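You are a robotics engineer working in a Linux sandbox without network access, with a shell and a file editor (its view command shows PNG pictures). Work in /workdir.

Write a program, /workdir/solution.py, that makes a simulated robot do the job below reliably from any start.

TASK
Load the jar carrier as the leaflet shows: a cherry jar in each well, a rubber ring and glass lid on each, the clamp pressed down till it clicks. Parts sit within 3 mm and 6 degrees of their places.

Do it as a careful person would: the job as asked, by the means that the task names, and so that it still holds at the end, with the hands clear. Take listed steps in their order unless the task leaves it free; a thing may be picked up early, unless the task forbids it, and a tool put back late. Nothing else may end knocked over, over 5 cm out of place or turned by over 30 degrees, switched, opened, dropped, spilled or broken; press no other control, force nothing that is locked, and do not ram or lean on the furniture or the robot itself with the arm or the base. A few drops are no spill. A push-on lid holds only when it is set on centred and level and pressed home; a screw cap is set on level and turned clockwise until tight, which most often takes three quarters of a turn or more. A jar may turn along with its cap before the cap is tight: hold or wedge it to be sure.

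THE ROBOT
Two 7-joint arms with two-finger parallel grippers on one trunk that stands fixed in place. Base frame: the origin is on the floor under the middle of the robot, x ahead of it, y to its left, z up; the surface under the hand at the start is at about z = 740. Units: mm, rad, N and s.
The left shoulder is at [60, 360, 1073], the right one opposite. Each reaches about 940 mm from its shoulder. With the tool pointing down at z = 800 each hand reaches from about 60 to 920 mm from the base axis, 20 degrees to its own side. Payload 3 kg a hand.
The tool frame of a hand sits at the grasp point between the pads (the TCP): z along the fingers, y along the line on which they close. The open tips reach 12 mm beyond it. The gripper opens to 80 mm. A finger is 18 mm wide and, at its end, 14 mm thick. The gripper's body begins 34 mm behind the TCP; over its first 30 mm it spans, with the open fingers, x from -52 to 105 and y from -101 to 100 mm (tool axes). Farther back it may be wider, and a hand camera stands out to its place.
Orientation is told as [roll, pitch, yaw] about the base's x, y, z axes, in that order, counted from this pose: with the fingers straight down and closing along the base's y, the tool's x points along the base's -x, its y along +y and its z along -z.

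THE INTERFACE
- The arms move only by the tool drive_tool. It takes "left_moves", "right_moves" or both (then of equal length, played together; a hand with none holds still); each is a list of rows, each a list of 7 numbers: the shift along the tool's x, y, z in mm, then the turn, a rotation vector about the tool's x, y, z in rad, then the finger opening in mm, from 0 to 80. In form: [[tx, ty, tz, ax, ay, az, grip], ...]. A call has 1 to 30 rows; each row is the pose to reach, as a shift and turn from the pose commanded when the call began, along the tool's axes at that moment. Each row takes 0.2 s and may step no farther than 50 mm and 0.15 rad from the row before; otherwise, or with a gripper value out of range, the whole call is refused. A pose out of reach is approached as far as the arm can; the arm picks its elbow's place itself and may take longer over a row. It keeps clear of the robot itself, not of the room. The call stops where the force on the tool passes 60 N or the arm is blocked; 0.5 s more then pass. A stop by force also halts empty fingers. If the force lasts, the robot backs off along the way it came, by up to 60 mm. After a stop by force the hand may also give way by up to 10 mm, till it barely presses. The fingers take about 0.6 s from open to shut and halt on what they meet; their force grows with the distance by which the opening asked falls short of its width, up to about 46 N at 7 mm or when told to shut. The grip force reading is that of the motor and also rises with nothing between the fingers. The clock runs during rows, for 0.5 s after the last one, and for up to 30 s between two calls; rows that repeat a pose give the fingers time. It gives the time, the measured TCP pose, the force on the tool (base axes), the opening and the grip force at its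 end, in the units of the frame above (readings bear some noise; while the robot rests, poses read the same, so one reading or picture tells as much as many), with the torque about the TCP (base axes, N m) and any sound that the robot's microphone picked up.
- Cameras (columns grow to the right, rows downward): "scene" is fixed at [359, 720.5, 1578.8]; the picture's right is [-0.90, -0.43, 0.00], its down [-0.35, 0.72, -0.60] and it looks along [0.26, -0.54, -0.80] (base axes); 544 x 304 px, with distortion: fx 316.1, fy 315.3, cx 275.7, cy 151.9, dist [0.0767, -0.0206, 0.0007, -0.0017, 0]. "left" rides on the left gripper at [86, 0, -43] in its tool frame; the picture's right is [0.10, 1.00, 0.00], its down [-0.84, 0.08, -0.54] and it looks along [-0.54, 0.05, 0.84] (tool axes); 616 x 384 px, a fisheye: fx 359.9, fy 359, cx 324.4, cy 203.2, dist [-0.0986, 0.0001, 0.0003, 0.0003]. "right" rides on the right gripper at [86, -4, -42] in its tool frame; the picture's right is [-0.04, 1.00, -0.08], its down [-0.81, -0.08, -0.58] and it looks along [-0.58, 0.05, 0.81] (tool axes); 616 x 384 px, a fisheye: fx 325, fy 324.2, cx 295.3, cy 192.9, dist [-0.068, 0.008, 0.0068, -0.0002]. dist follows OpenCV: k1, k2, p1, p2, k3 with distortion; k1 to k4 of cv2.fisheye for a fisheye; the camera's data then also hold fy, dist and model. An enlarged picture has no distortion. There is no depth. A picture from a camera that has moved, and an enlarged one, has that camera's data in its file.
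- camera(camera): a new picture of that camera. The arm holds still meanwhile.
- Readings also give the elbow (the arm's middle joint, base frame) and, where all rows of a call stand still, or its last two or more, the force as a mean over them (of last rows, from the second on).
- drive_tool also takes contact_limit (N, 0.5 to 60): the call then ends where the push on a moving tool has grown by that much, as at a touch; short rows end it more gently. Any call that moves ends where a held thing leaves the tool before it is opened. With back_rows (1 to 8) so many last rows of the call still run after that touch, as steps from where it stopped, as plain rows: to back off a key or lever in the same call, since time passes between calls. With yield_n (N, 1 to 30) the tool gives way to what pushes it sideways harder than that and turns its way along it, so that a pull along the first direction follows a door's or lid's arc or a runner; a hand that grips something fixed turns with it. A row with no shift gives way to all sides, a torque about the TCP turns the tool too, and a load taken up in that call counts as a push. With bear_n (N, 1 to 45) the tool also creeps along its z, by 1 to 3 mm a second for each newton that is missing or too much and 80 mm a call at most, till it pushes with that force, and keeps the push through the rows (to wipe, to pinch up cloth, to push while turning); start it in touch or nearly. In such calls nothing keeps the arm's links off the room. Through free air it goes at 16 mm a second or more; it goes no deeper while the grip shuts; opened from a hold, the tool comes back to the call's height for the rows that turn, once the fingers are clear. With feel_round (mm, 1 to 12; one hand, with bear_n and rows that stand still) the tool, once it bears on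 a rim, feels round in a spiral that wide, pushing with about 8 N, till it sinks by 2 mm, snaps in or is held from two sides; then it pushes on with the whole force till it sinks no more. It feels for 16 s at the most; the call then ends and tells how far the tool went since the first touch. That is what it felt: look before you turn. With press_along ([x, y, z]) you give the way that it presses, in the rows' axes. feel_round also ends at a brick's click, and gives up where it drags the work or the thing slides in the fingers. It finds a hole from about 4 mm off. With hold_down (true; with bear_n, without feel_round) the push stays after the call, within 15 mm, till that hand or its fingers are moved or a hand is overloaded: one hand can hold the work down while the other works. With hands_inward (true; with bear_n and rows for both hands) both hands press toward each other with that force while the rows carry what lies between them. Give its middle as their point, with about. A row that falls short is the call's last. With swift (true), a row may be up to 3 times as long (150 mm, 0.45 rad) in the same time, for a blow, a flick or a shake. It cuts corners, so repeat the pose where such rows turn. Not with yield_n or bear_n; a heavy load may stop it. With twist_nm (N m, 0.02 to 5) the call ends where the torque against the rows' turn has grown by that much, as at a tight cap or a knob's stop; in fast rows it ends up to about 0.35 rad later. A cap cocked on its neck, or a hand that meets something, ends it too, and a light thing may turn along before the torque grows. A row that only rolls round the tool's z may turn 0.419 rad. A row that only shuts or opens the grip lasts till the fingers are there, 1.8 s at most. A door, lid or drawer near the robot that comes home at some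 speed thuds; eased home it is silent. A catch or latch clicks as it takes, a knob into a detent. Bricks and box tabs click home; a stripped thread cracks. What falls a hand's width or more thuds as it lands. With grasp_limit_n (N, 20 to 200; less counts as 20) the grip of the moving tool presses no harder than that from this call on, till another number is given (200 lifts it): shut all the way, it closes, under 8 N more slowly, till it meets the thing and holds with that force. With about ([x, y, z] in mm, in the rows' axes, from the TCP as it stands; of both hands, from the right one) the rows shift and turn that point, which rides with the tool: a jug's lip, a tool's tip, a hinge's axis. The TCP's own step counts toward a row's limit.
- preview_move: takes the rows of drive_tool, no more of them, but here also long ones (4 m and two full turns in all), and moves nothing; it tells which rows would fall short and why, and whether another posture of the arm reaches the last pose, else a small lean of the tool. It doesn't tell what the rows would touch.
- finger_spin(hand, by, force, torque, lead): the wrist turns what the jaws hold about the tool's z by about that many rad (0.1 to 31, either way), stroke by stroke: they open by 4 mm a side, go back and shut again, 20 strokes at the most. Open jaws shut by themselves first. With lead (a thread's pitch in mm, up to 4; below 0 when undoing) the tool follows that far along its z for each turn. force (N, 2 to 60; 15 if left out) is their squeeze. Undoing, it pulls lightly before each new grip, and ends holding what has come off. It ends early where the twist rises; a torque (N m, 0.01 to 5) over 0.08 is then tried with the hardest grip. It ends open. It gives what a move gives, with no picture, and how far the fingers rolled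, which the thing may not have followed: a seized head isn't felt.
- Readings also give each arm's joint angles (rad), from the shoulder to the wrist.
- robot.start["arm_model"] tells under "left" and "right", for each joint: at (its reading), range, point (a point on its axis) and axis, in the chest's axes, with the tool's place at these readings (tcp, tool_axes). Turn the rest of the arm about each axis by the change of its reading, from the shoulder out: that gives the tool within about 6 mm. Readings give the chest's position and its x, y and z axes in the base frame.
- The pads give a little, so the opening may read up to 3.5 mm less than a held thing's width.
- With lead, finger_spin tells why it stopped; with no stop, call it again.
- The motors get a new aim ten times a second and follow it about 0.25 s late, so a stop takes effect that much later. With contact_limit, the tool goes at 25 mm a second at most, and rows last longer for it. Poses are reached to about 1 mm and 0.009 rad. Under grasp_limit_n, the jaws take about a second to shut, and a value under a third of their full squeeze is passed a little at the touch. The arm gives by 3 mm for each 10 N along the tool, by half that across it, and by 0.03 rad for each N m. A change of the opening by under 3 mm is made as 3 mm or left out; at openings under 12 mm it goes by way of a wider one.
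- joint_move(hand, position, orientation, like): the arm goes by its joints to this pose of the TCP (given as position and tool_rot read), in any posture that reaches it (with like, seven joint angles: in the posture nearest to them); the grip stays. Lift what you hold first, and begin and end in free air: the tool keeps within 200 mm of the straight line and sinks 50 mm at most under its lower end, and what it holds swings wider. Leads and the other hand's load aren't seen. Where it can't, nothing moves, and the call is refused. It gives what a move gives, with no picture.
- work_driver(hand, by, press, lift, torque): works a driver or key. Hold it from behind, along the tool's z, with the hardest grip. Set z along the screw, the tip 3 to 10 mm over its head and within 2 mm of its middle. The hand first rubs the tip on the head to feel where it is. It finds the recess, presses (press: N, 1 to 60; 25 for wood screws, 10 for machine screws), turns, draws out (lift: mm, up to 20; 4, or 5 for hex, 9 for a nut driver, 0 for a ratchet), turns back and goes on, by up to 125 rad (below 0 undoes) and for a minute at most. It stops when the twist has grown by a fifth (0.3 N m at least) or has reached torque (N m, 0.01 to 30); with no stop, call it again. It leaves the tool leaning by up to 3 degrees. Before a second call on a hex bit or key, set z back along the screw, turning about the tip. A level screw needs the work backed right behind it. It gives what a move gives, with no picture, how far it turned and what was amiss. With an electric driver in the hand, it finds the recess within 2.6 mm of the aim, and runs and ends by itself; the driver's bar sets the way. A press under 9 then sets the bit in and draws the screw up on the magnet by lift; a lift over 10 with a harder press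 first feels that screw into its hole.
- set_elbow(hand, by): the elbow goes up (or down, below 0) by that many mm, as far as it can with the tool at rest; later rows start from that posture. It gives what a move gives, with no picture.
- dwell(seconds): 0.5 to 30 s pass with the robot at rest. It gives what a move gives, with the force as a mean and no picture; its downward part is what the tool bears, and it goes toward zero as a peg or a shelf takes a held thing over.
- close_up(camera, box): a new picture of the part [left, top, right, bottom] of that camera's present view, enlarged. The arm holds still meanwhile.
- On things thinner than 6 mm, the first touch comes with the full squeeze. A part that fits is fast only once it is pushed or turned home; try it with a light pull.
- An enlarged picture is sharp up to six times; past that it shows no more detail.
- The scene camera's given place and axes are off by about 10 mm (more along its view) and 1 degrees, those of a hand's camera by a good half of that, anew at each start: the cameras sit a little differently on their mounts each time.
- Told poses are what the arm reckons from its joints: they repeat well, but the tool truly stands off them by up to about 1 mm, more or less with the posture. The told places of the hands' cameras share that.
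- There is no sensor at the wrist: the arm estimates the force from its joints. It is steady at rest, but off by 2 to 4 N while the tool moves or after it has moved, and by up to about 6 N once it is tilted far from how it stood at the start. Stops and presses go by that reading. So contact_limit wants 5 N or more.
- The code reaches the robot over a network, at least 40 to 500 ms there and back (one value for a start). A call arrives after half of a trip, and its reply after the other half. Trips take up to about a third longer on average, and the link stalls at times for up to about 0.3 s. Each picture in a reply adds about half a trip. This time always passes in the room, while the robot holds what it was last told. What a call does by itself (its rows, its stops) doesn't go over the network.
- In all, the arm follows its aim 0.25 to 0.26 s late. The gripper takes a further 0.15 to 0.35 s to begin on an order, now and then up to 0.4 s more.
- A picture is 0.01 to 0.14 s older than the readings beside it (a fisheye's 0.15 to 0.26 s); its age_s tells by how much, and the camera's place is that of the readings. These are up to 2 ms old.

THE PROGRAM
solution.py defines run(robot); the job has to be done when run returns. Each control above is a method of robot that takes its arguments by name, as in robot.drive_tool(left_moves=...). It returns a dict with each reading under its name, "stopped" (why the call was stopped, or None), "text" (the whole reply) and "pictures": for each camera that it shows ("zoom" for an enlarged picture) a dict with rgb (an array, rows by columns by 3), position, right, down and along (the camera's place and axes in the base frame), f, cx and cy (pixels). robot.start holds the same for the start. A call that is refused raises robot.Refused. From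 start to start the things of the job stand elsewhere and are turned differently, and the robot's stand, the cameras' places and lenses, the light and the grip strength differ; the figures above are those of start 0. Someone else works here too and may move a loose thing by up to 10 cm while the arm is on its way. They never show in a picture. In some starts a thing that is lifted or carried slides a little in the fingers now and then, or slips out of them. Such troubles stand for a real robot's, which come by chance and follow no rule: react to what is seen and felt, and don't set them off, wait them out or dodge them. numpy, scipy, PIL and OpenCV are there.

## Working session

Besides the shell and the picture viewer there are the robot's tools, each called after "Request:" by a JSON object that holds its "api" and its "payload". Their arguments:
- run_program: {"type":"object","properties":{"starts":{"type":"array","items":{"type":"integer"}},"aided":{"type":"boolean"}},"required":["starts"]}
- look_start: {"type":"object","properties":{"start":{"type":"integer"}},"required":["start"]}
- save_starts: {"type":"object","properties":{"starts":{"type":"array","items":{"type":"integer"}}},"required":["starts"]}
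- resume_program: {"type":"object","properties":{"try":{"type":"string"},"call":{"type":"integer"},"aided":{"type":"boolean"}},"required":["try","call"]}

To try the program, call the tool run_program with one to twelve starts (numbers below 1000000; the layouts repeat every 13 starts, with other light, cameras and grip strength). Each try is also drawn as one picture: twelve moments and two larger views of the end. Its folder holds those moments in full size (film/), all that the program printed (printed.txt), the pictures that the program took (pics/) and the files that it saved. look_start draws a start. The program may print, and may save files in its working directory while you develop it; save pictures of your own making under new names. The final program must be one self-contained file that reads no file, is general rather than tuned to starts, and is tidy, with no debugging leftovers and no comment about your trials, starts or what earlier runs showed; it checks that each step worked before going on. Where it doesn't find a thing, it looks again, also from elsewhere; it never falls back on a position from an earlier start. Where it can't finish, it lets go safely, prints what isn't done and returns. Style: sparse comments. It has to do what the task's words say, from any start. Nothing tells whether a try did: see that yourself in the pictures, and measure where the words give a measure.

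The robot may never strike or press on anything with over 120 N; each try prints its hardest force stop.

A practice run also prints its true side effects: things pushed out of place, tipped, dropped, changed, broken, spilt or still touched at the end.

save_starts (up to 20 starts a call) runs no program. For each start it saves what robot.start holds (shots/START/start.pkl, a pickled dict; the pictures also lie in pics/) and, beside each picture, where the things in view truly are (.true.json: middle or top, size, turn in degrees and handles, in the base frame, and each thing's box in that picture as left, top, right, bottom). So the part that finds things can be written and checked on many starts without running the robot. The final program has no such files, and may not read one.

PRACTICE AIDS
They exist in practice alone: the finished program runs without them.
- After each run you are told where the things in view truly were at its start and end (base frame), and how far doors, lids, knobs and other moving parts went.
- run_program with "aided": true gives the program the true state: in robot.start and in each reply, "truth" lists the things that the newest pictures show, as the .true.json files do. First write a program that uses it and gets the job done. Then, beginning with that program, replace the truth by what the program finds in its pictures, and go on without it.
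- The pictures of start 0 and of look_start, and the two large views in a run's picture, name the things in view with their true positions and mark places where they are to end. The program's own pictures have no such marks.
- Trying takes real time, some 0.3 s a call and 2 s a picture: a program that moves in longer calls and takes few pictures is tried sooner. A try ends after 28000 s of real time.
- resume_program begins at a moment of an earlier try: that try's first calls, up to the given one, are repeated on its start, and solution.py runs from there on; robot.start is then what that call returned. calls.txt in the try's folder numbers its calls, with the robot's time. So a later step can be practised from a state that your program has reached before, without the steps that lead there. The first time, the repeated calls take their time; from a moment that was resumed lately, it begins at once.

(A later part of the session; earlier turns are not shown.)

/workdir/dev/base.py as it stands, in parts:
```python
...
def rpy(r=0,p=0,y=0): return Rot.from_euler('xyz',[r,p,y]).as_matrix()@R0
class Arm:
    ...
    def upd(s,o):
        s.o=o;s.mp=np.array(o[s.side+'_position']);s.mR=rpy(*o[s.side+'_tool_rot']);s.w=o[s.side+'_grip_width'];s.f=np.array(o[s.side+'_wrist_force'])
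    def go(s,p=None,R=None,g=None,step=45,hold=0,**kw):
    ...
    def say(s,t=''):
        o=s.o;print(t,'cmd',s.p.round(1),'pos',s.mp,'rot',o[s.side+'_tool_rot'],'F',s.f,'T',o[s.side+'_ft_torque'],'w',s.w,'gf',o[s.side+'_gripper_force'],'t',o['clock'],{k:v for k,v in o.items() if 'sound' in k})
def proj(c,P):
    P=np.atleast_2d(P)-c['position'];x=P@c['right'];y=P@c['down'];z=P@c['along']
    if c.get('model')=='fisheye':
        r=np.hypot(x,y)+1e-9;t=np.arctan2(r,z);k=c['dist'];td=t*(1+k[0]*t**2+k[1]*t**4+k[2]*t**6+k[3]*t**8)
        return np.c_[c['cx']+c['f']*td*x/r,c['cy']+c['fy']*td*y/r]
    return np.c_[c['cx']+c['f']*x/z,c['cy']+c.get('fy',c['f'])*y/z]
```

Request:
{"api": "run_program", "payload": {"starts": [1], "aided": true}}

```text
start 1: the program crashed; ended at 7 s after 11 calls; force stops 0; side effects: none; picture: runs/003_start1/film.png
truly, at the start (base frame, mm): jar carrier middle [513.0, 199.0, 804.0], turned -69.0 degrees; cherry jar middle [359.0, 371.0, 778.0], turned 95.0 degrees; rubber ring middle [362.0, -38.0, 742.0], turned -117.0 degrees; glass lid middle [349.0, 177.0, 748.0], turned -72.0 degrees; cherry jar middle [316.0, 470.0, 778.0], turned 139.0 degrees; rubber ring middle [442.0, -109.0, 742.0], turned 60.0 degrees; glass lid middle [561.0, -206.0, 748.0], turned 16.0 degrees; cherry jar middle [687.0, 276.0, 778.0], turned -162.0 degrees; rubber ring middle [751.0, -20.0, 742.0], turned -157.0 degrees; glass lid middle [730.0, -129.0, 748.0], turned -97.0 degrees; cherry jar middle [551.0, 407.0, 778.0], turned -86.0 degrees; rubber ring middle [911.0, -178.0, 742.0], turned -48.0 degrees; glass lid middle [527.0, -117.0, 748.0], turned 68.0 degrees; lid clamp middle [545.0, 551.0, 755.0], turned -88.0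 degrees; leaflet middle [833.0, 324.0, 870.0], turned -81.0 degrees; ring stand middle [531.0, 13.0, 751.0], turned -80.0 degrees
truly, at the end (base frame, mm): jar carrier middle [513.0, 199.0, 804.0], turned -69.0 degrees; cherry jar middle [359.0, 371.0, 778.0], turned 95.0 degrees; rubber ring middle [362.0, -38.0, 742.0], turned -117.0 degrees; glass lid middle [349.0, 177.0, 748.0], turned -72.0 degrees; cherry jar middle [316.0, 470.0, 778.0], turned 139.0 degrees; rubber ring middle [442.0, -109.0, 742.0], turned 60.0 degrees; glass lid middle [561.0, -206.0, 748.0], turned 16.0 degrees; cherry jar middle [687.0, 276.0, 778.0], turned -162.0 degrees; rubber ring middle [751.0, -20.0, 742.0], turned -157.0 degrees; glass lid middle [730.0, -129.0, 748.0], turned -97.0 degrees; cherry jar middle [551.0, 407.0, 778.0], turned -86.0 degrees; rubber ring middle [911.0, -178.0, 742.0], turned -48.0 degrees; glass lid middle [527.0, -117.0, 748.0], turned 68.0 degrees; lid clamp middle [545.0, 551.0, 755.0], turned -88.0 degrees; ring stand middle [531.0, 13.0, 751.0], turned -80.0 degrees; leaflet middle [833.0, 324.0, 870.0], turned -81.0 degrees
03, -0.45, 0.155] F [-0.9  0.3 -0.3] T [0.13, -0.08, -0.21] w 79.9 gf 0.1 t 1.4 {}
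clock: 1.4
left_position: [600.1, 289.8, 1059.8]
left_tool_rot: [-0.003, -0.45, 0.155]
left_wrist_force: [-0.9, 0.3, -0.3]
left_ft_torque: [0.13, -0.08, -0.21]
left_grip_width: 79.9
left_gripper_force: 0.1
left_joint angles: [0.031, -0.155, 0.103, 2.428, -0.25, 0.447, 0.496]
left_elbow: [92.0, 350.0, 1397.9]
right_position: [630.7, -217.5, 1015.7]
right_tool_rot: [-0.002, 0.0, 0.002]
right_wrist_force: [-0.5, 0.5, -0.2]
right_ft_torque: [-0.03, 0.1, 0.08]
right_grip_width: 79.9
right_gripper_force: 0.1
right_joint angles: [0.169, 0.175, 0.079, 1.991, -0.017, 0.976, 0.255]
right_elbow: [193.2, -331.0, 1370.2]
left joints allow a turn about the tool's z of: [4.189, -1.571]
chest position: [0.2, -0.1, 1073.0]
chest axes: [[1.0, 0.0001, -0.0001], [-0.0001, 1.0, 0.0], [0.0001, 0.0, 1.0]]
dict_keys(['stopped', 'text', 'clock', 'left_position', 'left_tool_rot', 'left_wrist_force', 'left_ft_torque', 'left_grip_width', 'left_gripper_force', 'left_joint angles', 'left_elbow', 'right_position', 'right_tool_rot', 'right_wrist_force', 'right_ft_torque', 'right_grip_width', 'right_gripper_force', 'right_joint angles', 'right_elbow', "left joints allow a turn about the tool's z of", 'chest position', 'chest axes', 'truth', 'pictures']) dict_keys([])
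1.08 times; it has an f, cx and cy of its own {'position': array([ 498.1,  271.2, 1059.5]), 'right': array([-0.072 ,  0.9952,  0.0668]), 'down': array([ 0.562 , -0.0148,  0.827 ]), 'along': array([ 0.8241,  0.0971, -0.5582]), 'f': 371.7, 'cx': 277.4, 'cy': 261.9, 'age_s': 0.194, 'rgb': (616, 616, 3)}
 cmd [480. 551. 850.] pos [480.4 550.5 850.8] rot [-0.002, 0.0, -0.003] F [-1.1  0.   0.5] T [0.11, -0.01, -0.04] w 79.9 gf 0.0 t 6.5 {}
Traceback (most recent call last):
  File "solution.py", line 47, in run
    zoom(L,[545,551,755],130)
    ~~~~^^^^^^^^^^^^^^^^^^^^^
  File "solution.py", line 41, in zoom
    o=robot.close_up(camera=A.side,box=[int(u-half*1.6),int(v-half),int(u+half*1.6),int(v+half)])
Refused: 424 is not a number from 0 to 384
```

```bash
cd /workdir; ls runs/003_start1 runs/003_start1/*/; cat runs/003_start1/calls.txt | cut -c1-200; head -c 800 runs/003_start1/printed.txt
cat > dev/mont.py <<'E'
import sys,cv2,numpy as np
def mont(files,out,cols=3,w=616):
    ims=[cv2.imread(f) if isinstance(f,str) else f for f in files]
    ims=[cv2.resize(i,(w,int(i.shape[0]*w/i.shape[1])),interpolation=cv2.INTER_AREA if w<i.shape[1] else cv2.INTER_CUBIC) for i in ims]
    for i,f in zip(ims,files):
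        if isinstance(f,str): cv2.putText(i,'/'.join(f.split('/')[-3::2]),(3,14),0,.45,(255,255,0),1)
    rows=[]
    for k in range(0,len(ims),cols):
        r=ims[k:k+cols];h=max(i.shape[0] for i in r)
        row=np.zeros((h,w*cols,3),np.uint8)
        for j,i in enumerate(r): row[:i.shape[0],j*w:(j+1)*w]=i
        rows.append(row)
    cv2.imwrite(out,np.vstack(rows))
if __name__=='__main__':
    mont(sys.argv[4:],sys.argv[1],int(sys.argv[2]),int(sys.argv[3]))
E
python dev/mont.py pics/a.png 2 616 runs/003_start1/pics/*zoom*.png
```

```text
runs/003_start1:
calls.txt
film
film.png
pics
printed.txt
solution.py

runs/003_start1/film/:
00_0s.png
01_0s.png
02_0s.png
03_5s.png
04_5s.png
05_5s.png
06_5s.png
07_5s.png
08_5s.png
09_7s.png
10_7s.png
11_7s.png

runs/003_start1/pics/:
000_left.json
000_left.png
000_right.json
000_right.png
000_scene.json
000_scene.png
002_left.json
002_left.png
003_zoom.json
003_zoom.png
004_zoom.json
004_zoom.png
005_zoom.json
005_zoom.png
006_zoom.json
006_zoom.png
007_zoom.json
007_zoom.png
011_left.json
011_left.png
1 1.4 s drive_tool
2 1.5 s camera
3 1.7 s close_up
4 1.9 s close_up
5 2.0 s close_up
6 2.2 s close_up
7 2.4 s close_up
8 5.4 s drive_tool
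9 6.5 s drive_tool
10 6.6 s camera
<class 'list'> [{'name': 'jar carrier', 'centre': [513.0, 199.0, 804.0], 'size': [207.0, 207.0, 127.0], 'yaw': -69.0, 'tilt': 0, 'foot_top_z': [741.0, 868.0]}, {'name': 'cherry jar', 'centre': [359.0, 371.0, 778.0], 'size': [58.0, 58.0, 74.0], 'yaw': 95.0, 'tilt': 0, 'foot_top_z': [741.0, 815.0]}, {'name': 'rubber ring', 'centre': [362.0, -38.0, 742.0], 'size': [58.0, 58.0, 3.0], 'yaw': -117.0, 'tilt': 0, 'foot_top_z': [741.0, 744.0]}, {'name': 'glass lid', 'centre': [349.0, 177.0, 748.0], 'size': [58.0, 58.0, 15.0], 'yaw': -72.0, 'tilt': 0, 'foot_top_z': [741.0, 755.0]}, {'name': 'cherry jar', 'centre': [31
 cmd [ 600.  290. 1060.] pos [ 600.1  289.8 1059.8] rot [-0.003, -0.45, 0.155] F [-0.9  0.3 -0.3] T [0.13, -0.08, -0.21] w 79.9 gf 0.1 t 1.4 {}
clock: 1.4
left_position: [600.1, 289.8,
```

View /workdir/pics/a.png

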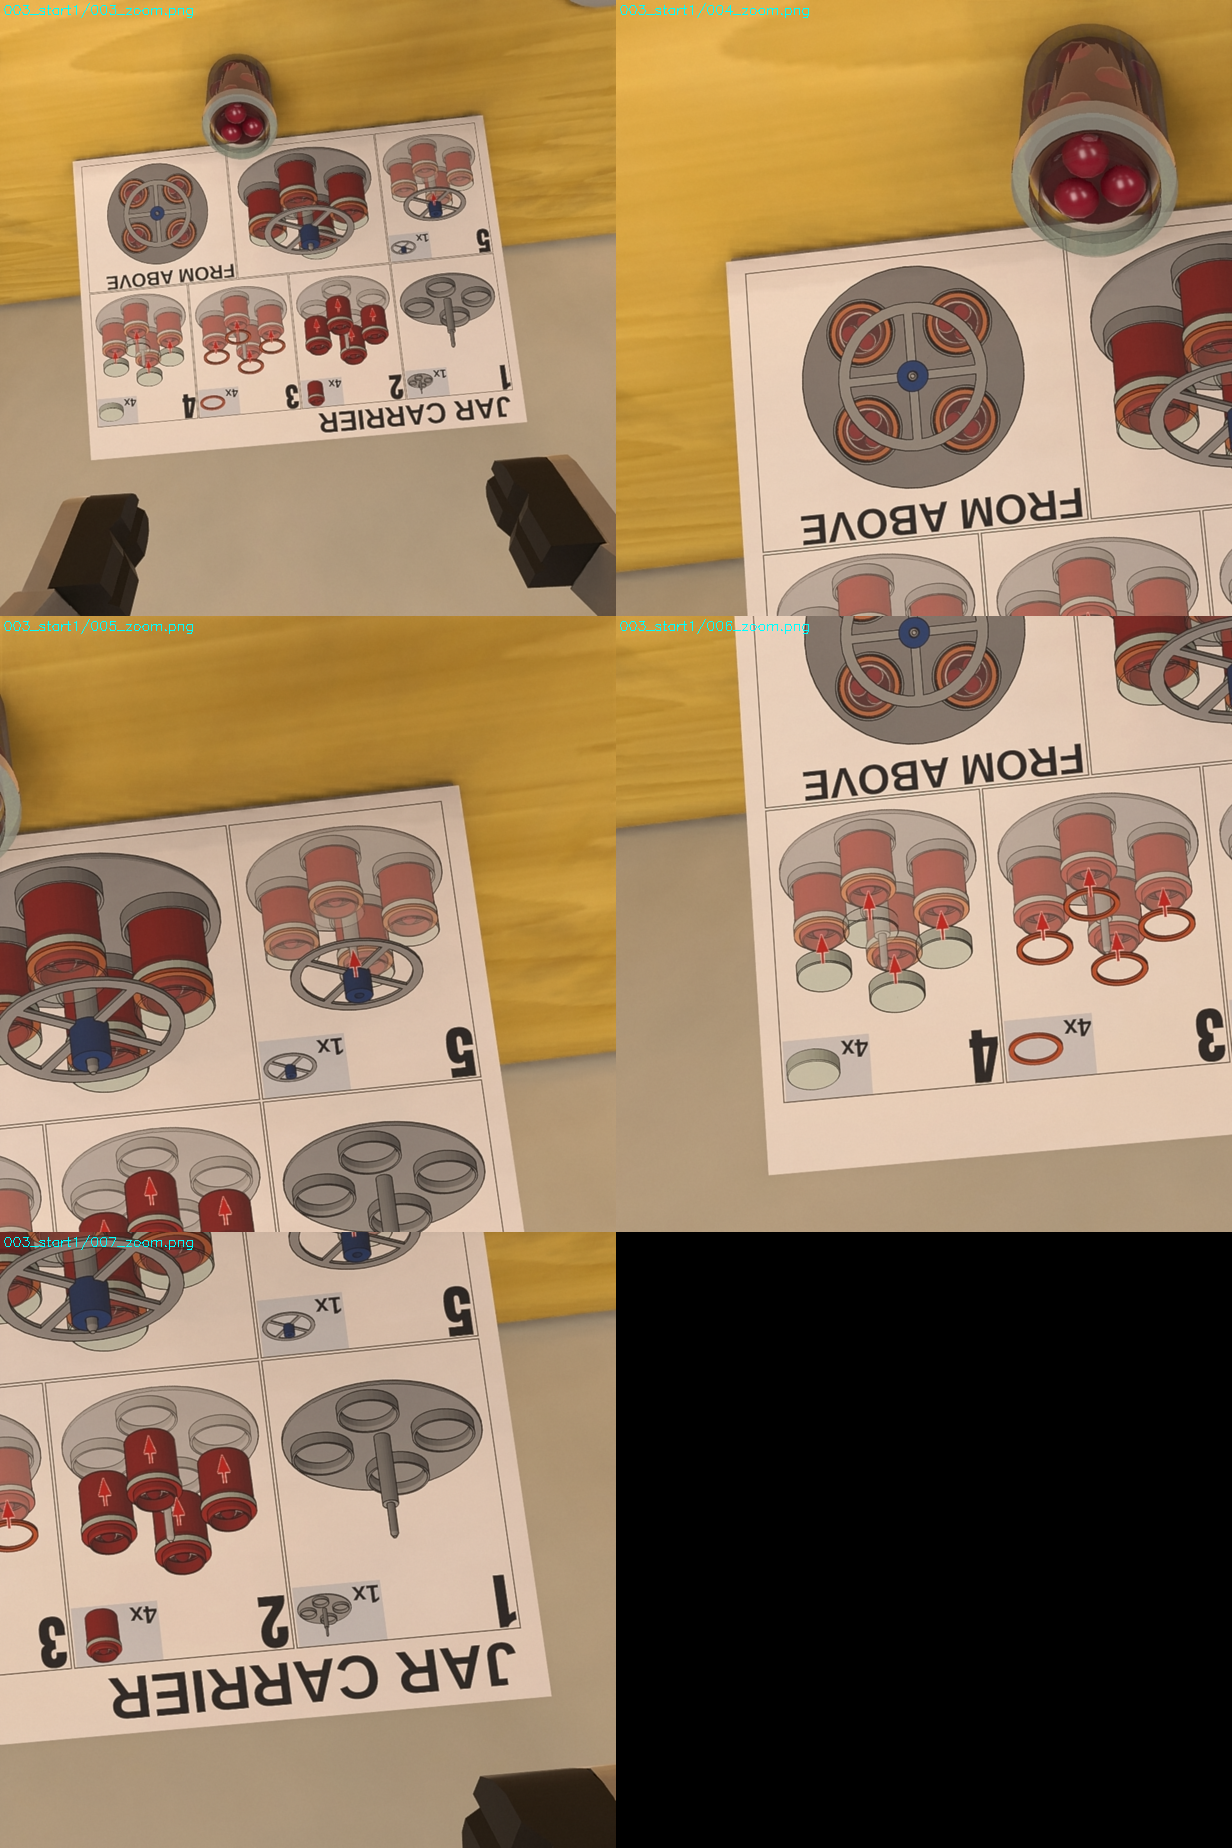

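```bash
cd /workdir; cat >> dev/base.py <<'E'
def camnow(A):
    c=dict(A.r.start['pictures'][A.side]) if not hasattr(A,'cam') else None
    if c is not None:
        o=A.r.start;p=np.array(o[A.side+'_position']);R=rpy(*o[A.side+'_tool_rot'])
        A.cam=dict(c,position=R.T@(c['position']-p),right=R.T@c['right'],down=R.T@c['down'],along=R.T@c['along'])
    c=A.cam;R=A.mR
    return dict(c,position=A.mp+R@c['position'],right=R@c['right'],down=R@c['down'],along=R@c['along'])
def zoom(A,P,rad):
    c=camnow(A);u,v=proj(c,P)[0];half=c['f']*rad/np.linalg.norm(np.array(P)-c['position'])
    box=[max(0,u-half),max(0,v-half),min(616,u+half),min(384,v+half)]
    o=A.r.close_up(camera=A.side,box=[int(b) for b in box]);z=o['pictures']['zoom'];print('zoom',np.round(box),o['text'],z['f'],z['cx'],z['cy'],z['along'],c['along'].round(4))
    return o
E
cat dev/base.py > solution.py; cat >> solution.py <<'E'
def run(robot):
    L=Arm(robot,'left');Rr=Arm(robot,'right')
    L.go([520,551,900],rpy());L.say()
    zoom(L,[545,551,755],80)
    zoom(L,[545,551,760],25)
    L.go([600,551,900],rpy(0,.3));zoom(L,[545,551,760],30)
    L.go([450,600,830],rpy(0,-.6,-.3));zoom(L,[545,551,755],75)
    L.go([450,500,900],rpy());
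    L.go([550,407,900],rpy());zoom(L,[551,407,800],45)
    L.go([590,290,900],rpy(0,-.7,0));
    L.go([620,290,835],rpy(0,-.8,0));zoom(L,[687,276,785],55)
    L.go([590,290,950],rpy());
    L.go([480,199,950],rpy());zoom(L,[513,199,790],120)
    L.go([430,199,900],rpy(0,-.6));zoom(L,[513,199,850],40);zoom(L,[513,199,760],110)
    L.go([430,400,1000],rpy())
    Rr.go([530,-117,820],rpy());zoom(Rr,[527,-117,748],40)
    Rr.go([450,-109,820],rpy());zoom(Rr,[442,-109,742],40)
    Rr.go([650,-129,820],rpy(0,-.7));Rr.go([650,-129,785],rpy(0,-.7));zoom(Rr,[730,-129,748],40)
    Rr.go([670,-40,785],rpy(0,-.7));zoom(Rr,[751,-20,742],40)
E
```

```text
(no output)
```

Request:
{"api": "run_program", "payload": {"starts": [1], "aided": true}}

```text
start 1: the program ran to its end; ended at 30 s after 29 calls; force stops 0; side effects: none; picture: runs/004_start1/film.png
truly, at the start (base frame, mm): jar carrier middle [513.0, 199.0, 804.0], turned -69.0 degrees; cherry jar middle [359.0, 371.0, 778.0], turned 95.0 degrees; rubber ring middle [362.0, -38.0, 742.0], turned -117.0 degrees; glass lid middle [349.0, 177.0, 748.0], turned -72.0 degrees; cherry jar middle [316.0, 470.0, 778.0], turned 139.0 degrees; rubber ring middle [442.0, -109.0, 742.0], turned 60.0 degrees; glass lid middle [561.0, -206.0, 748.0], turned 16.0 degrees; cherry jar middle [687.0, 276.0, 778.0], turned -162.0 degrees; rubber ring middle [751.0, -20.0, 742.0], turned -157.0 degrees; glass lid middle [730.0, -129.0, 748.0], turned -97.0 degrees; cherry jar middle [551.0, 407.0, 778.0], turned -86.0 degrees; rubber ring middle [911.0, -178.0, 742.0], turned -48.0 degrees; glass lid middle [527.0, -117.0, 748.0], turned 68.0 degrees; lid clamp middle [545.0, 551.0, 755.0], turned -88.0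 degrees; leaflet middle [833.0, 324.0, 870.0], turned -81.0 degrees; ring stand middle [531.0, 13.0, 751.0], turned -80.0 degrees
truly, at the end (base frame, mm): jar carrier middle [513.0, 199.0, 804.0], turned -69.0 degrees; cherry jar middle [359.0, 371.0, 778.0], turned 95.0 degrees; rubber ring middle [362.0, -38.0, 742.0], turned -117.0 degrees; glass lid middle [349.0, 177.0, 748.0], turned -72.0 degrees; cherry jar middle [316.0, 470.0, 778.0], turned 139.0 degrees; rubber ring middle [442.0, -109.0, 742.0], turned 60.0 degrees; glass lid middle [561.0, -206.0, 748.0], turned 16.0 degrees; cherry jar middle [687.0, 276.0, 778.0], turned -162.0 degrees; rubber ring middle [751.0, -20.0, 742.0], turned -157.0 degrees; glass lid middle [730.0, -129.0, 748.0], turned -97.0 degrees; cherry jar middle [551.0, 407.0, 778.0], turned -86.0 degrees; rubber ring middle [911.0, -178.0, 742.0], turned -48.0 degrees; glass lid middle [527.0, -117.0, 748.0], turned 68.0 degrees; lid clamp middle [545.0, 551.0, 755.0], turned -88.0 degrees; ring stand middle [531.0, 13.0, 751.0], turned -80.0 degrees; leaflet middle [833.0, 324.0, 870.0], turned -81.0 degrees
 cmd [520. 551. 900.] pos [519.9 550.5 900.5] rot [-0.003, 0.0, 0.0] F [-0.4  0.8 -0.1] T [-0.13, -0.01, 0.0] w 79.9 gf 0.1 t 2.0 {}
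zoom [202.  74. 448. 320.] 2.17 times; it has an f, cx and cy of its own 747.3 261.6 285.3 [ 0.5045 -0.0298 -0.8629] [ 0.5048 -0.0311 -0.8627]
zoom [287. 162. 365. 240.] 6.68 times; it has an f, cx and cy of its own 2297.9 190.8 225.7 [ 0.5048 -0.029  -0.8628] [ 0.5048 -0.0311 -0.8627]
zoom [271.  95. 369. 193.] 6.03 times; it has an f, cx and cy of its own 2073.4 240.6 590.3 [ 0.2219 -0.0288 -0.9747] [ 0.2205 -0.0281 -0.975 ]
zoom [180. 126. 419. 365.] 2.13 times; it has an f, cx and cy of its own 731.8 334.3 148.6 [ 0.8565 -0.2915 -0.4261] [ 0.8556 -0.2938 -0.4263]
zoom [237. 114. 417. 293.] 3.16 times; it has an f, cx and cy of its own 1086.5 244.5 253.7 [ 0.5055 -0.0239 -0.8624] [ 0.5031 -0.0227 -0.8639]
zoom [201.  91. 399. 289.] 2.86 times; it has an f, cx and cy of its own 984.1 337.7 301.5 [ 0.9553 -0.0315 -0.2937] [ 0.9556 -0.0321 -0.2929]
zoom [178.  47. 466. 335.] 1.77 times; it has an f, cx and cy of its own 606.9 273.8 302.9 [ 0.4578 -0.0309 -0.8885] [ 0.4592 -0.0294 -0.8879]
zoom [264. 154. 391. 281.] 4.61 times; it has an f, cx and cy of its own 1584.8 218.2 166.9 [ 0.8773 -0.0269 -0.4793] [ 0.8781 -0.0276 -0.4778]
zoom [173.   0. 457. 252.] 1.70 times; it has an f, cx and cy of its own 583.0 292.0 453.4 [ 0.8772 -0.0271 -0.4793] [ 0.8781 -0.0276 -0.4778]
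zoom [247.  74. 439. 266.] 2.84 times; it has an f, cx and cy of its own 952.9 198.4 360.0 [ 0.6024 -0.0694 -0.7952] [ 0.6034 -0.0697 -0.7944]
zoom [247.  59. 435. 247.] 2.90 times; it has an f, cx and cy of its own 972.3 201.6 422.1 [ 0.6038 -0.0688 -0.7942] [ 0.605  -0.0681 -0.7933]
zoom [267. 148. 423. 304.] 3.56 times; it has an f, cx and cy of its own 1193.8 165.2 141.7 [ 0.973  -0.0664 -0.2208] [ 0.973  -0.0662 -0.221 ]
zoom [305. 134. 458. 287.] 3.50 times; it has an f, cx and cy of its own 1174.4 17.1 198.4 [ 0.9729 -0.0667 -0.2212] [ 0.973  -0.0668 -0.2209]
```

```bash
cd /workdir; ls runs/004_start1/pics/*zoom.png; python dev/mont.py pics/a.png 3 560 $(ls runs/004_start1/pics/*zoom.png | head -6); python dev/mont.py pics/b.png 3 560 $(ls runs/004_start1/pics/*zoom.png | tail -7)
```

```text
runs/004_start1/pics/002_zoom.png
runs/004_start1/pics/003_zoom.png
runs/004_start1/pics/005_zoom.png
runs/004_start1/pics/008_zoom.png
runs/004_start1/pics/011_zoom.png
runs/004_start1/pics/015_zoom.png
runs/004_start1/pics/019_zoom.png
runs/004_start1/pics/021_zoom.png
runs/004_start1/pics/022_zoom.png
runs/004_start1/pics/026_zoom.png
runs/004_start1/pics/028_zoom.png
runs/004_start1/pics/031_zoom.png
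runs/004_start1/pics/034_zoom.png
```

View /workdir/pics/a.png

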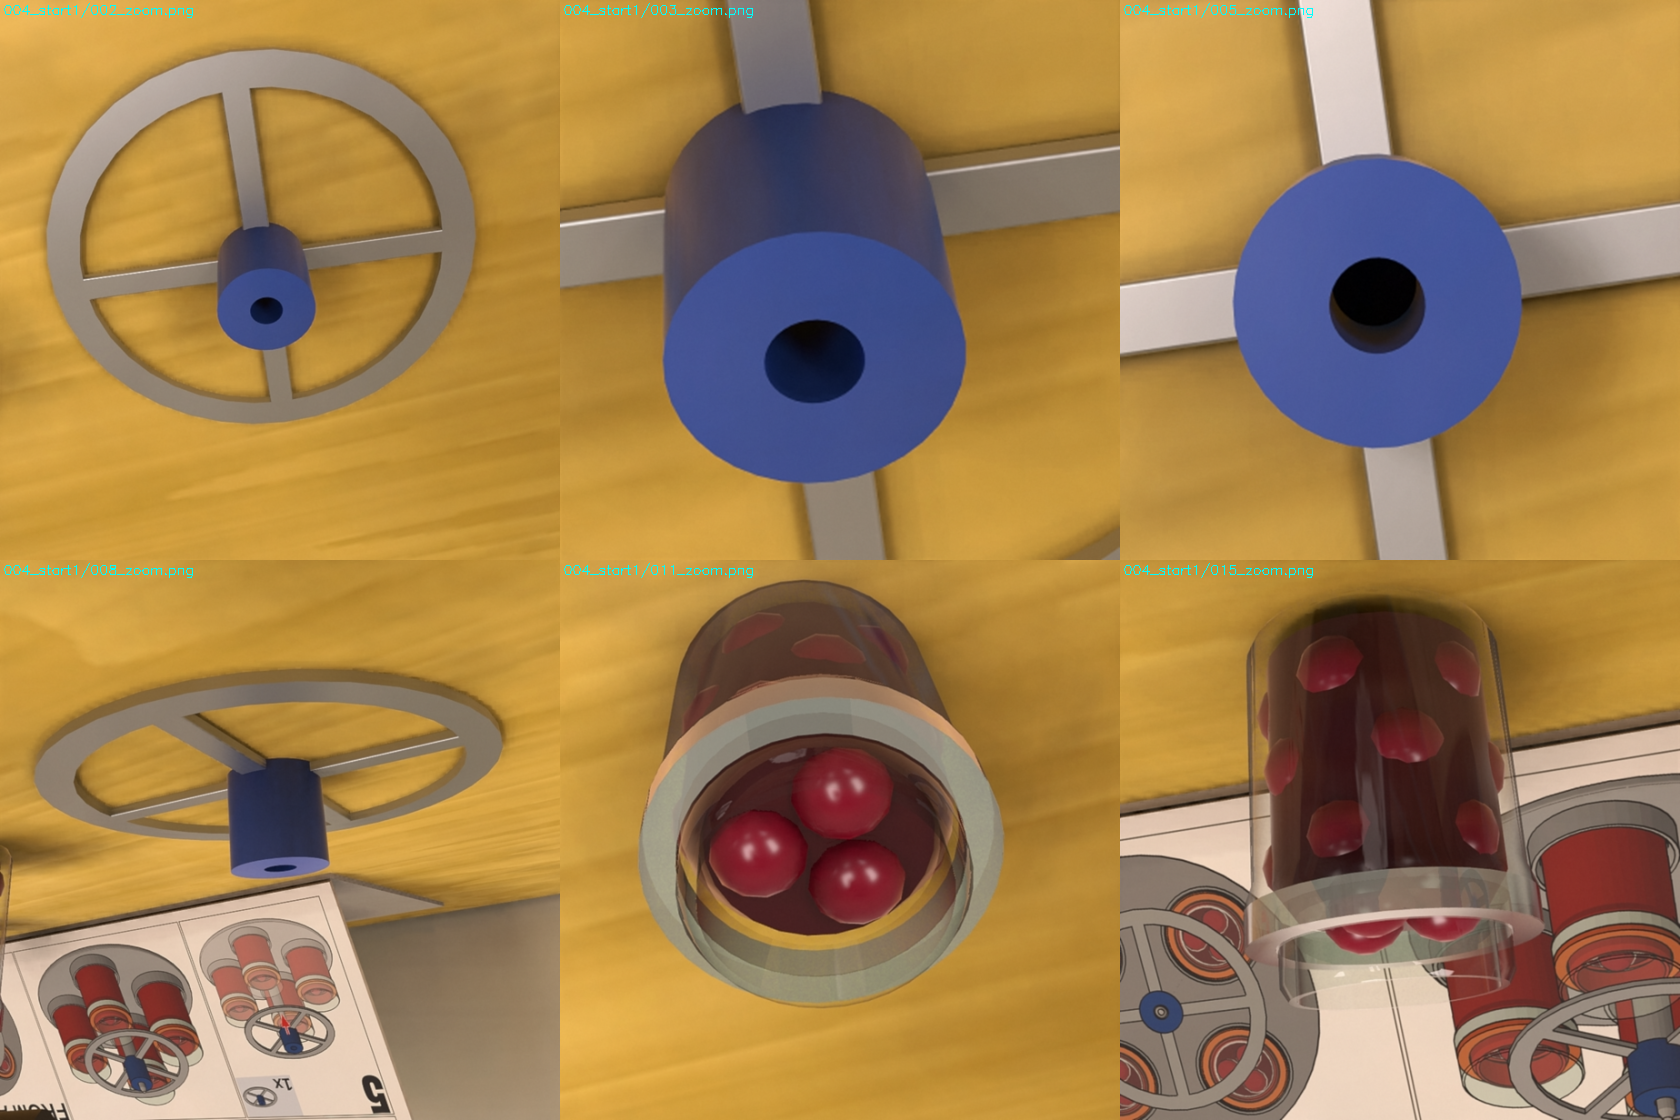

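View /workdir/pics/b.png

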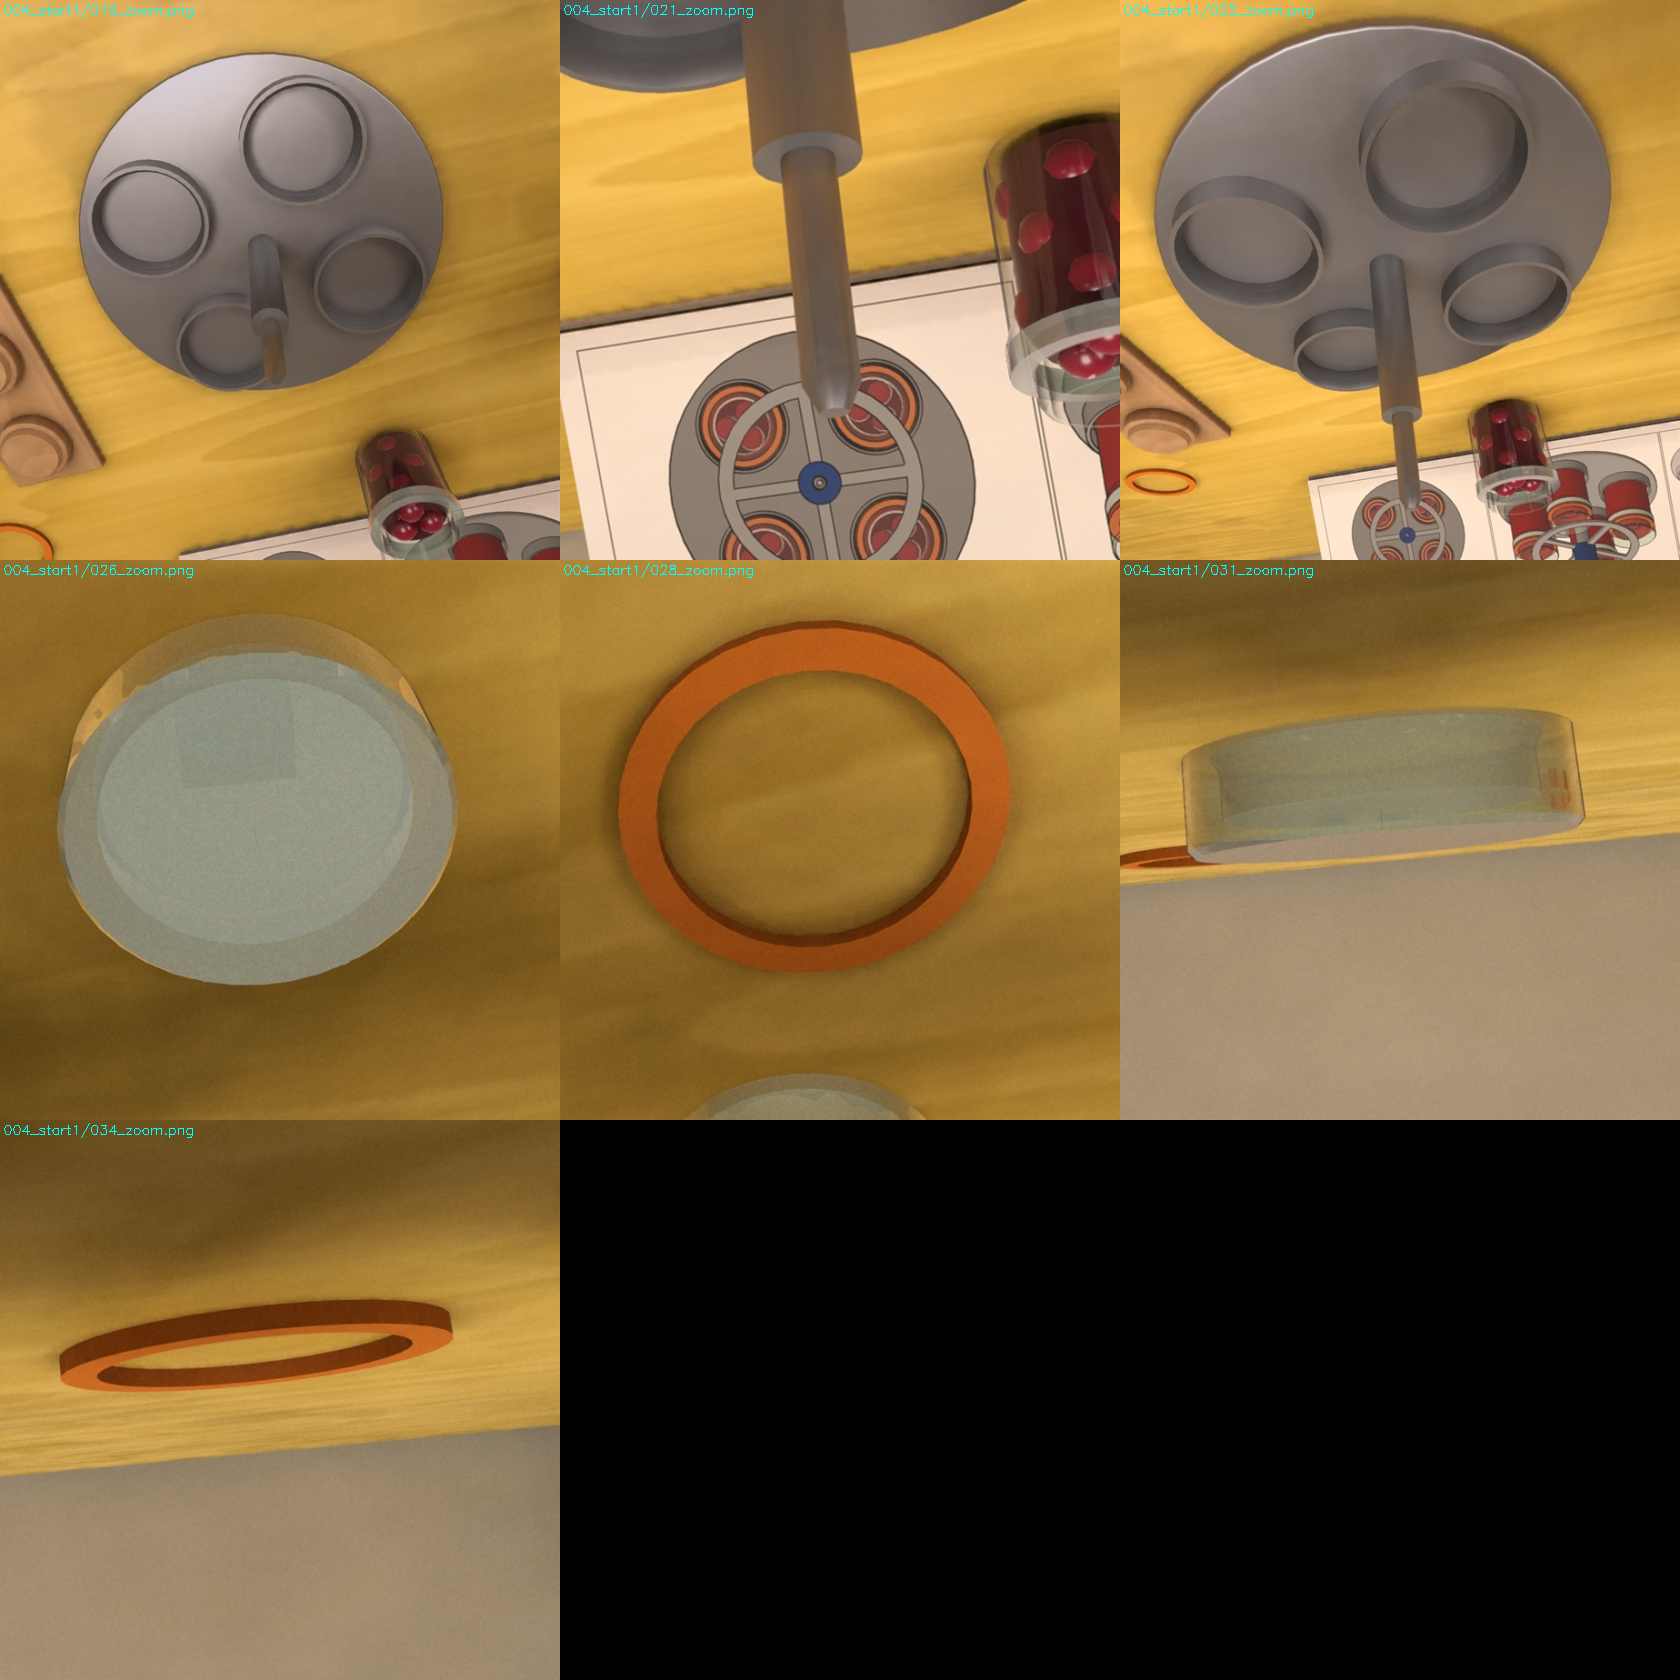

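```bash
cd /workdir; cat dev/base.py > solution.py; cat >> solution.py <<'E'
def run(robot):
    L=Arm(robot,'left');Rr=Arm(robot,'right')
    L.go([520,150,1050],rpy())
    Rr.go([520,-170,1030],rpy(0,-.92,1.45));Rr.say()
    out=[]
    for yaw,g in ((0,80),(-1.57,80),(-1.57,0),(-3.14,50),(1.4,50)):
        L.go(R=rpy(0,0,yaw/2),g=g);L.go(R=rpy(0,0,yaw),g=g,hold=3);L.say()
        Rr.upd(L.o)
        out.append(zoom(Rr,[520,150,1110],140))
        out.append(zoom(Rr,[520,150,1065],60))
        L.go(R=rpy(0,0,yaw/2));L.go(R=rpy())
    L.go([520,100,1050],rpy(-1.4,0,0),g=80,hold=3);L.say();Rr.upd(L.o);out.append(zoom(Rr,[500,140,1060],140))
    pickle.dump(out,open('hand.pkl','wb'))
E
```

```text
(no output)
```

Request:
{"api": "run_program", "payload": {"starts": [1], "aided": true}}

```text
start 1: the program ran to its end; ended at 50 s after 34 calls; force stops 0; side effects: none; picture: runs/005_start1/film.png
truly, at the start (base frame, mm): jar carrier middle [513.0, 199.0, 804.0], turned -69.0 degrees; cherry jar middle [359.0, 371.0, 778.0], turned 95.0 degrees; rubber ring middle [362.0, -38.0, 742.0], turned -117.0 degrees; glass lid middle [349.0, 177.0, 748.0], turned -72.0 degrees; cherry jar middle [316.0, 470.0, 778.0], turned 139.0 degrees; rubber ring middle [442.0, -109.0, 742.0], turned 60.0 degrees; glass lid middle [561.0, -206.0, 748.0], turned 16.0 degrees; cherry jar middle [687.0, 276.0, 778.0], turned -162.0 degrees; rubber ring middle [751.0, -20.0, 742.0], turned -157.0 degrees; glass lid middle [730.0, -129.0, 748.0], turned -97.0 degrees; cherry jar middle [551.0, 407.0, 778.0], turned -86.0 degrees; rubber ring middle [911.0, -178.0, 742.0], turned -48.0 degrees; glass lid middle [527.0, -117.0, 748.0], turned 68.0 degrees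; lid clamp middle [545.0, 551.0, 755.0], turned -88.0 degrees; leaflet middle [833.0, 324.0, 870.0], turned -81.0 degrees; ring stand middle [531.0, 13.0, 751.0], turned -80.0 degrees
truly, at the end (base frame, mm): jar carrier middle [513.0, 199.0, 804.0], turned -69.0 degrees; cherry jar middle [359.0, 371.0, 778.0], turned 95.0 degrees; rubber ring middle [362.0, -38.0, 742.0], turned -117.0 degrees; glass lid middle [349.0, 177.0, 748.0], turned -72.0 degrees; cherry jar middle [316.0, 470.0, 778.0], turned 139.0 degrees; rubber ring middle [442.0, -109.0, 742.0], turned 60.0 degrees; glass lid middle [561.0, -206.0, 748.0], turned 16.0 degrees; cherry jar middle [687.0, 276.0, 778.0], turned -162.0 degrees; rubber ring middle [751.0, -20.0, 742.0], turned -157.0 degrees; glass lid middle [730.0, -129.0, 748.0], turned -97.0 degrees; cherry jar middle [551.0, 407.0, 778.0], turned -86.0 degrees; rubber ring middle [911.0, -178.0, 742.0], turned -48.0 degrees; glass lid middle [527.0, -117.0, 748.0], turned 68.0 degrees; lid clamp middle [545.0, 551.0, 755.0], turned -88.0 degrees; ring stand middle [531.0, 13.0, 751.0], turned -80.0 degrees; leaflet middle [833.0, 324.0, 870.0], turned -81.0 degrees
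9] F [-1.1  0.6 -1.1] T [0.03, 0.24, -0.04] w 79.9 gf 0.1 t 5.2 {}
 cmd [ 520.  150. 1050.] pos [ 520.2  149.4 1049.8] rot [0.0, 0.0, 0.0] F [-0.9  0.3 -0.7] T [0.02, -0.03, -0.02] w 79.9 gf 0.0 t 7.4 {}
zoom [266. 166. 488. 384.] 1.95 times; it has an f, cx and cy of its own 651.9 106.3 41.2 [ 0.1941  0.9809 -0.0038] [ 0.1939  0.981  -0.0032]
zoom [326. 194. 424. 292.] 5.60 times; it has an f, cx and cy of its own 1875.9 -85.6 -47.1 [ 0.1942  0.9809 -0.0038] [ 0.1939  0.981  -0.0032]
 cmd [ 520.  150. 1050.] pos [ 520.5  149.4 1050. ] rot [-0.003, 0.0, -1.574] F [-0.8  0.2  0.5] T [0.04, -0.07, 0.01] w 79.9 gf 0.2 t 13.7 {}
zoom [265. 166. 488. 384.] 1.94 times; it has an f, cx and cy of its own 649.4 107.0 43.3 [ 0.1942  0.9809 -0.0038] [ 0.1939  0.981  -0.0012]
zoom [326. 193. 424. 291.] 5.60 times; it has an f, cx and cy of its own 1875.9 -85.6 -47.1 [ 0.1942  0.9809 -0.0038] [ 0.1939  0.981  -0.0012]
 cmd [ 520.  150. 1050.] pos [ 520.4  149.7 1050.4] rot [-0.004, -0.002, -1.571] F [-0.3  0.6  0.3] T [0.01, 0.11, -0.11] w 0.0 gf 17.4 t 21.9 {}
zoom [265. 166. 488. 384.] 1.94 times; it has an f, cx and cy of its own 649.4 107.0 43.3 [ 0.1941  0.9809 -0.0038] [ 0.1939  0.981  -0.0012]
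zoom [326. 193. 424. 291.] 5.60 times; it has an f, cx and cy of its own 1875.9 -85.6 -47.1 [ 0.1941  0.9809 -0.0038] [ 0.1939  0.981  -0.0012]
 cmd [ 520.  150. 1050.] pos [ 520.4  149.8 1049.7] rot [0.0, 0.002, -3.138] F [ 0.3  0.3 -0.2] T [-0.07, 0.0, -0.08] w 50.0 gf 0.1 t 32.5 {}
zoom [265. 166. 488. 384.] 1.94 times; it has an f, cx and cy of its own 649.4 107.0 43.3 [ 0.1942  0.9809 -0.0038] [ 0.1939  0.981  -0.0012]
zoom [326. 193. 424. 291.] 5.60 times; it has an f, cx and cy of its own 1875.9 -85.6 -47.1 [ 0.1942  0.9809 -0.0038] [ 0.1939  0.981  -0.0012]
 cmd [ 520.  150. 1050.] pos [ 520.7  149.6 1050. ] rot [-0.002, -0.004, 1.402] F [-1.6  1.8 -0.1] T [-0.18, -0.15, -0.1] w 50.0 gf 0.0 t 42.7 {}
zoom [265. 166. 488. 384.] 1.94 times; it has an f, cx and cy of its own 649.4 107.0 43.3 [ 0.1942  0.9809 -0.0038] [ 0.1939  0.981  -0.0012]
zoom [326. 193. 424. 291.] 5.60 times; it has an f, cx and cy of its own 1875.9 -85.6 -47.1 [ 0.1942  0.9809 -0.0038] [ 0.1939  0.981  -0.0012]
 cmd [ 520.  100. 1050.] pos [ 520.2  100.1 1049.7] rot [-1.398, -0.002, -0.002] F [-1.7 -0.4 -0.6] T [-0.15, -0.25, 0.06] w 79.9 gf 0.1 t 49.7 {}
zoom [274. 121. 508. 355.] 1.90 times; it has an f, cx and cy of its own 636.3 77.4 148.0 [ 0.1943  0.9809 -0.0038] [ 0.1939  0.981  -0.0012]
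```

```bash
cd /workdir; d=$(ls -d runs/* | tail -1); ls $d; python dev/mont.py pics/a.png 4 440 $d/pics/*zoom.png
```

```text
calls.txt
film
film.png
hand.pkl
pics
printed.txt
solution.py
```

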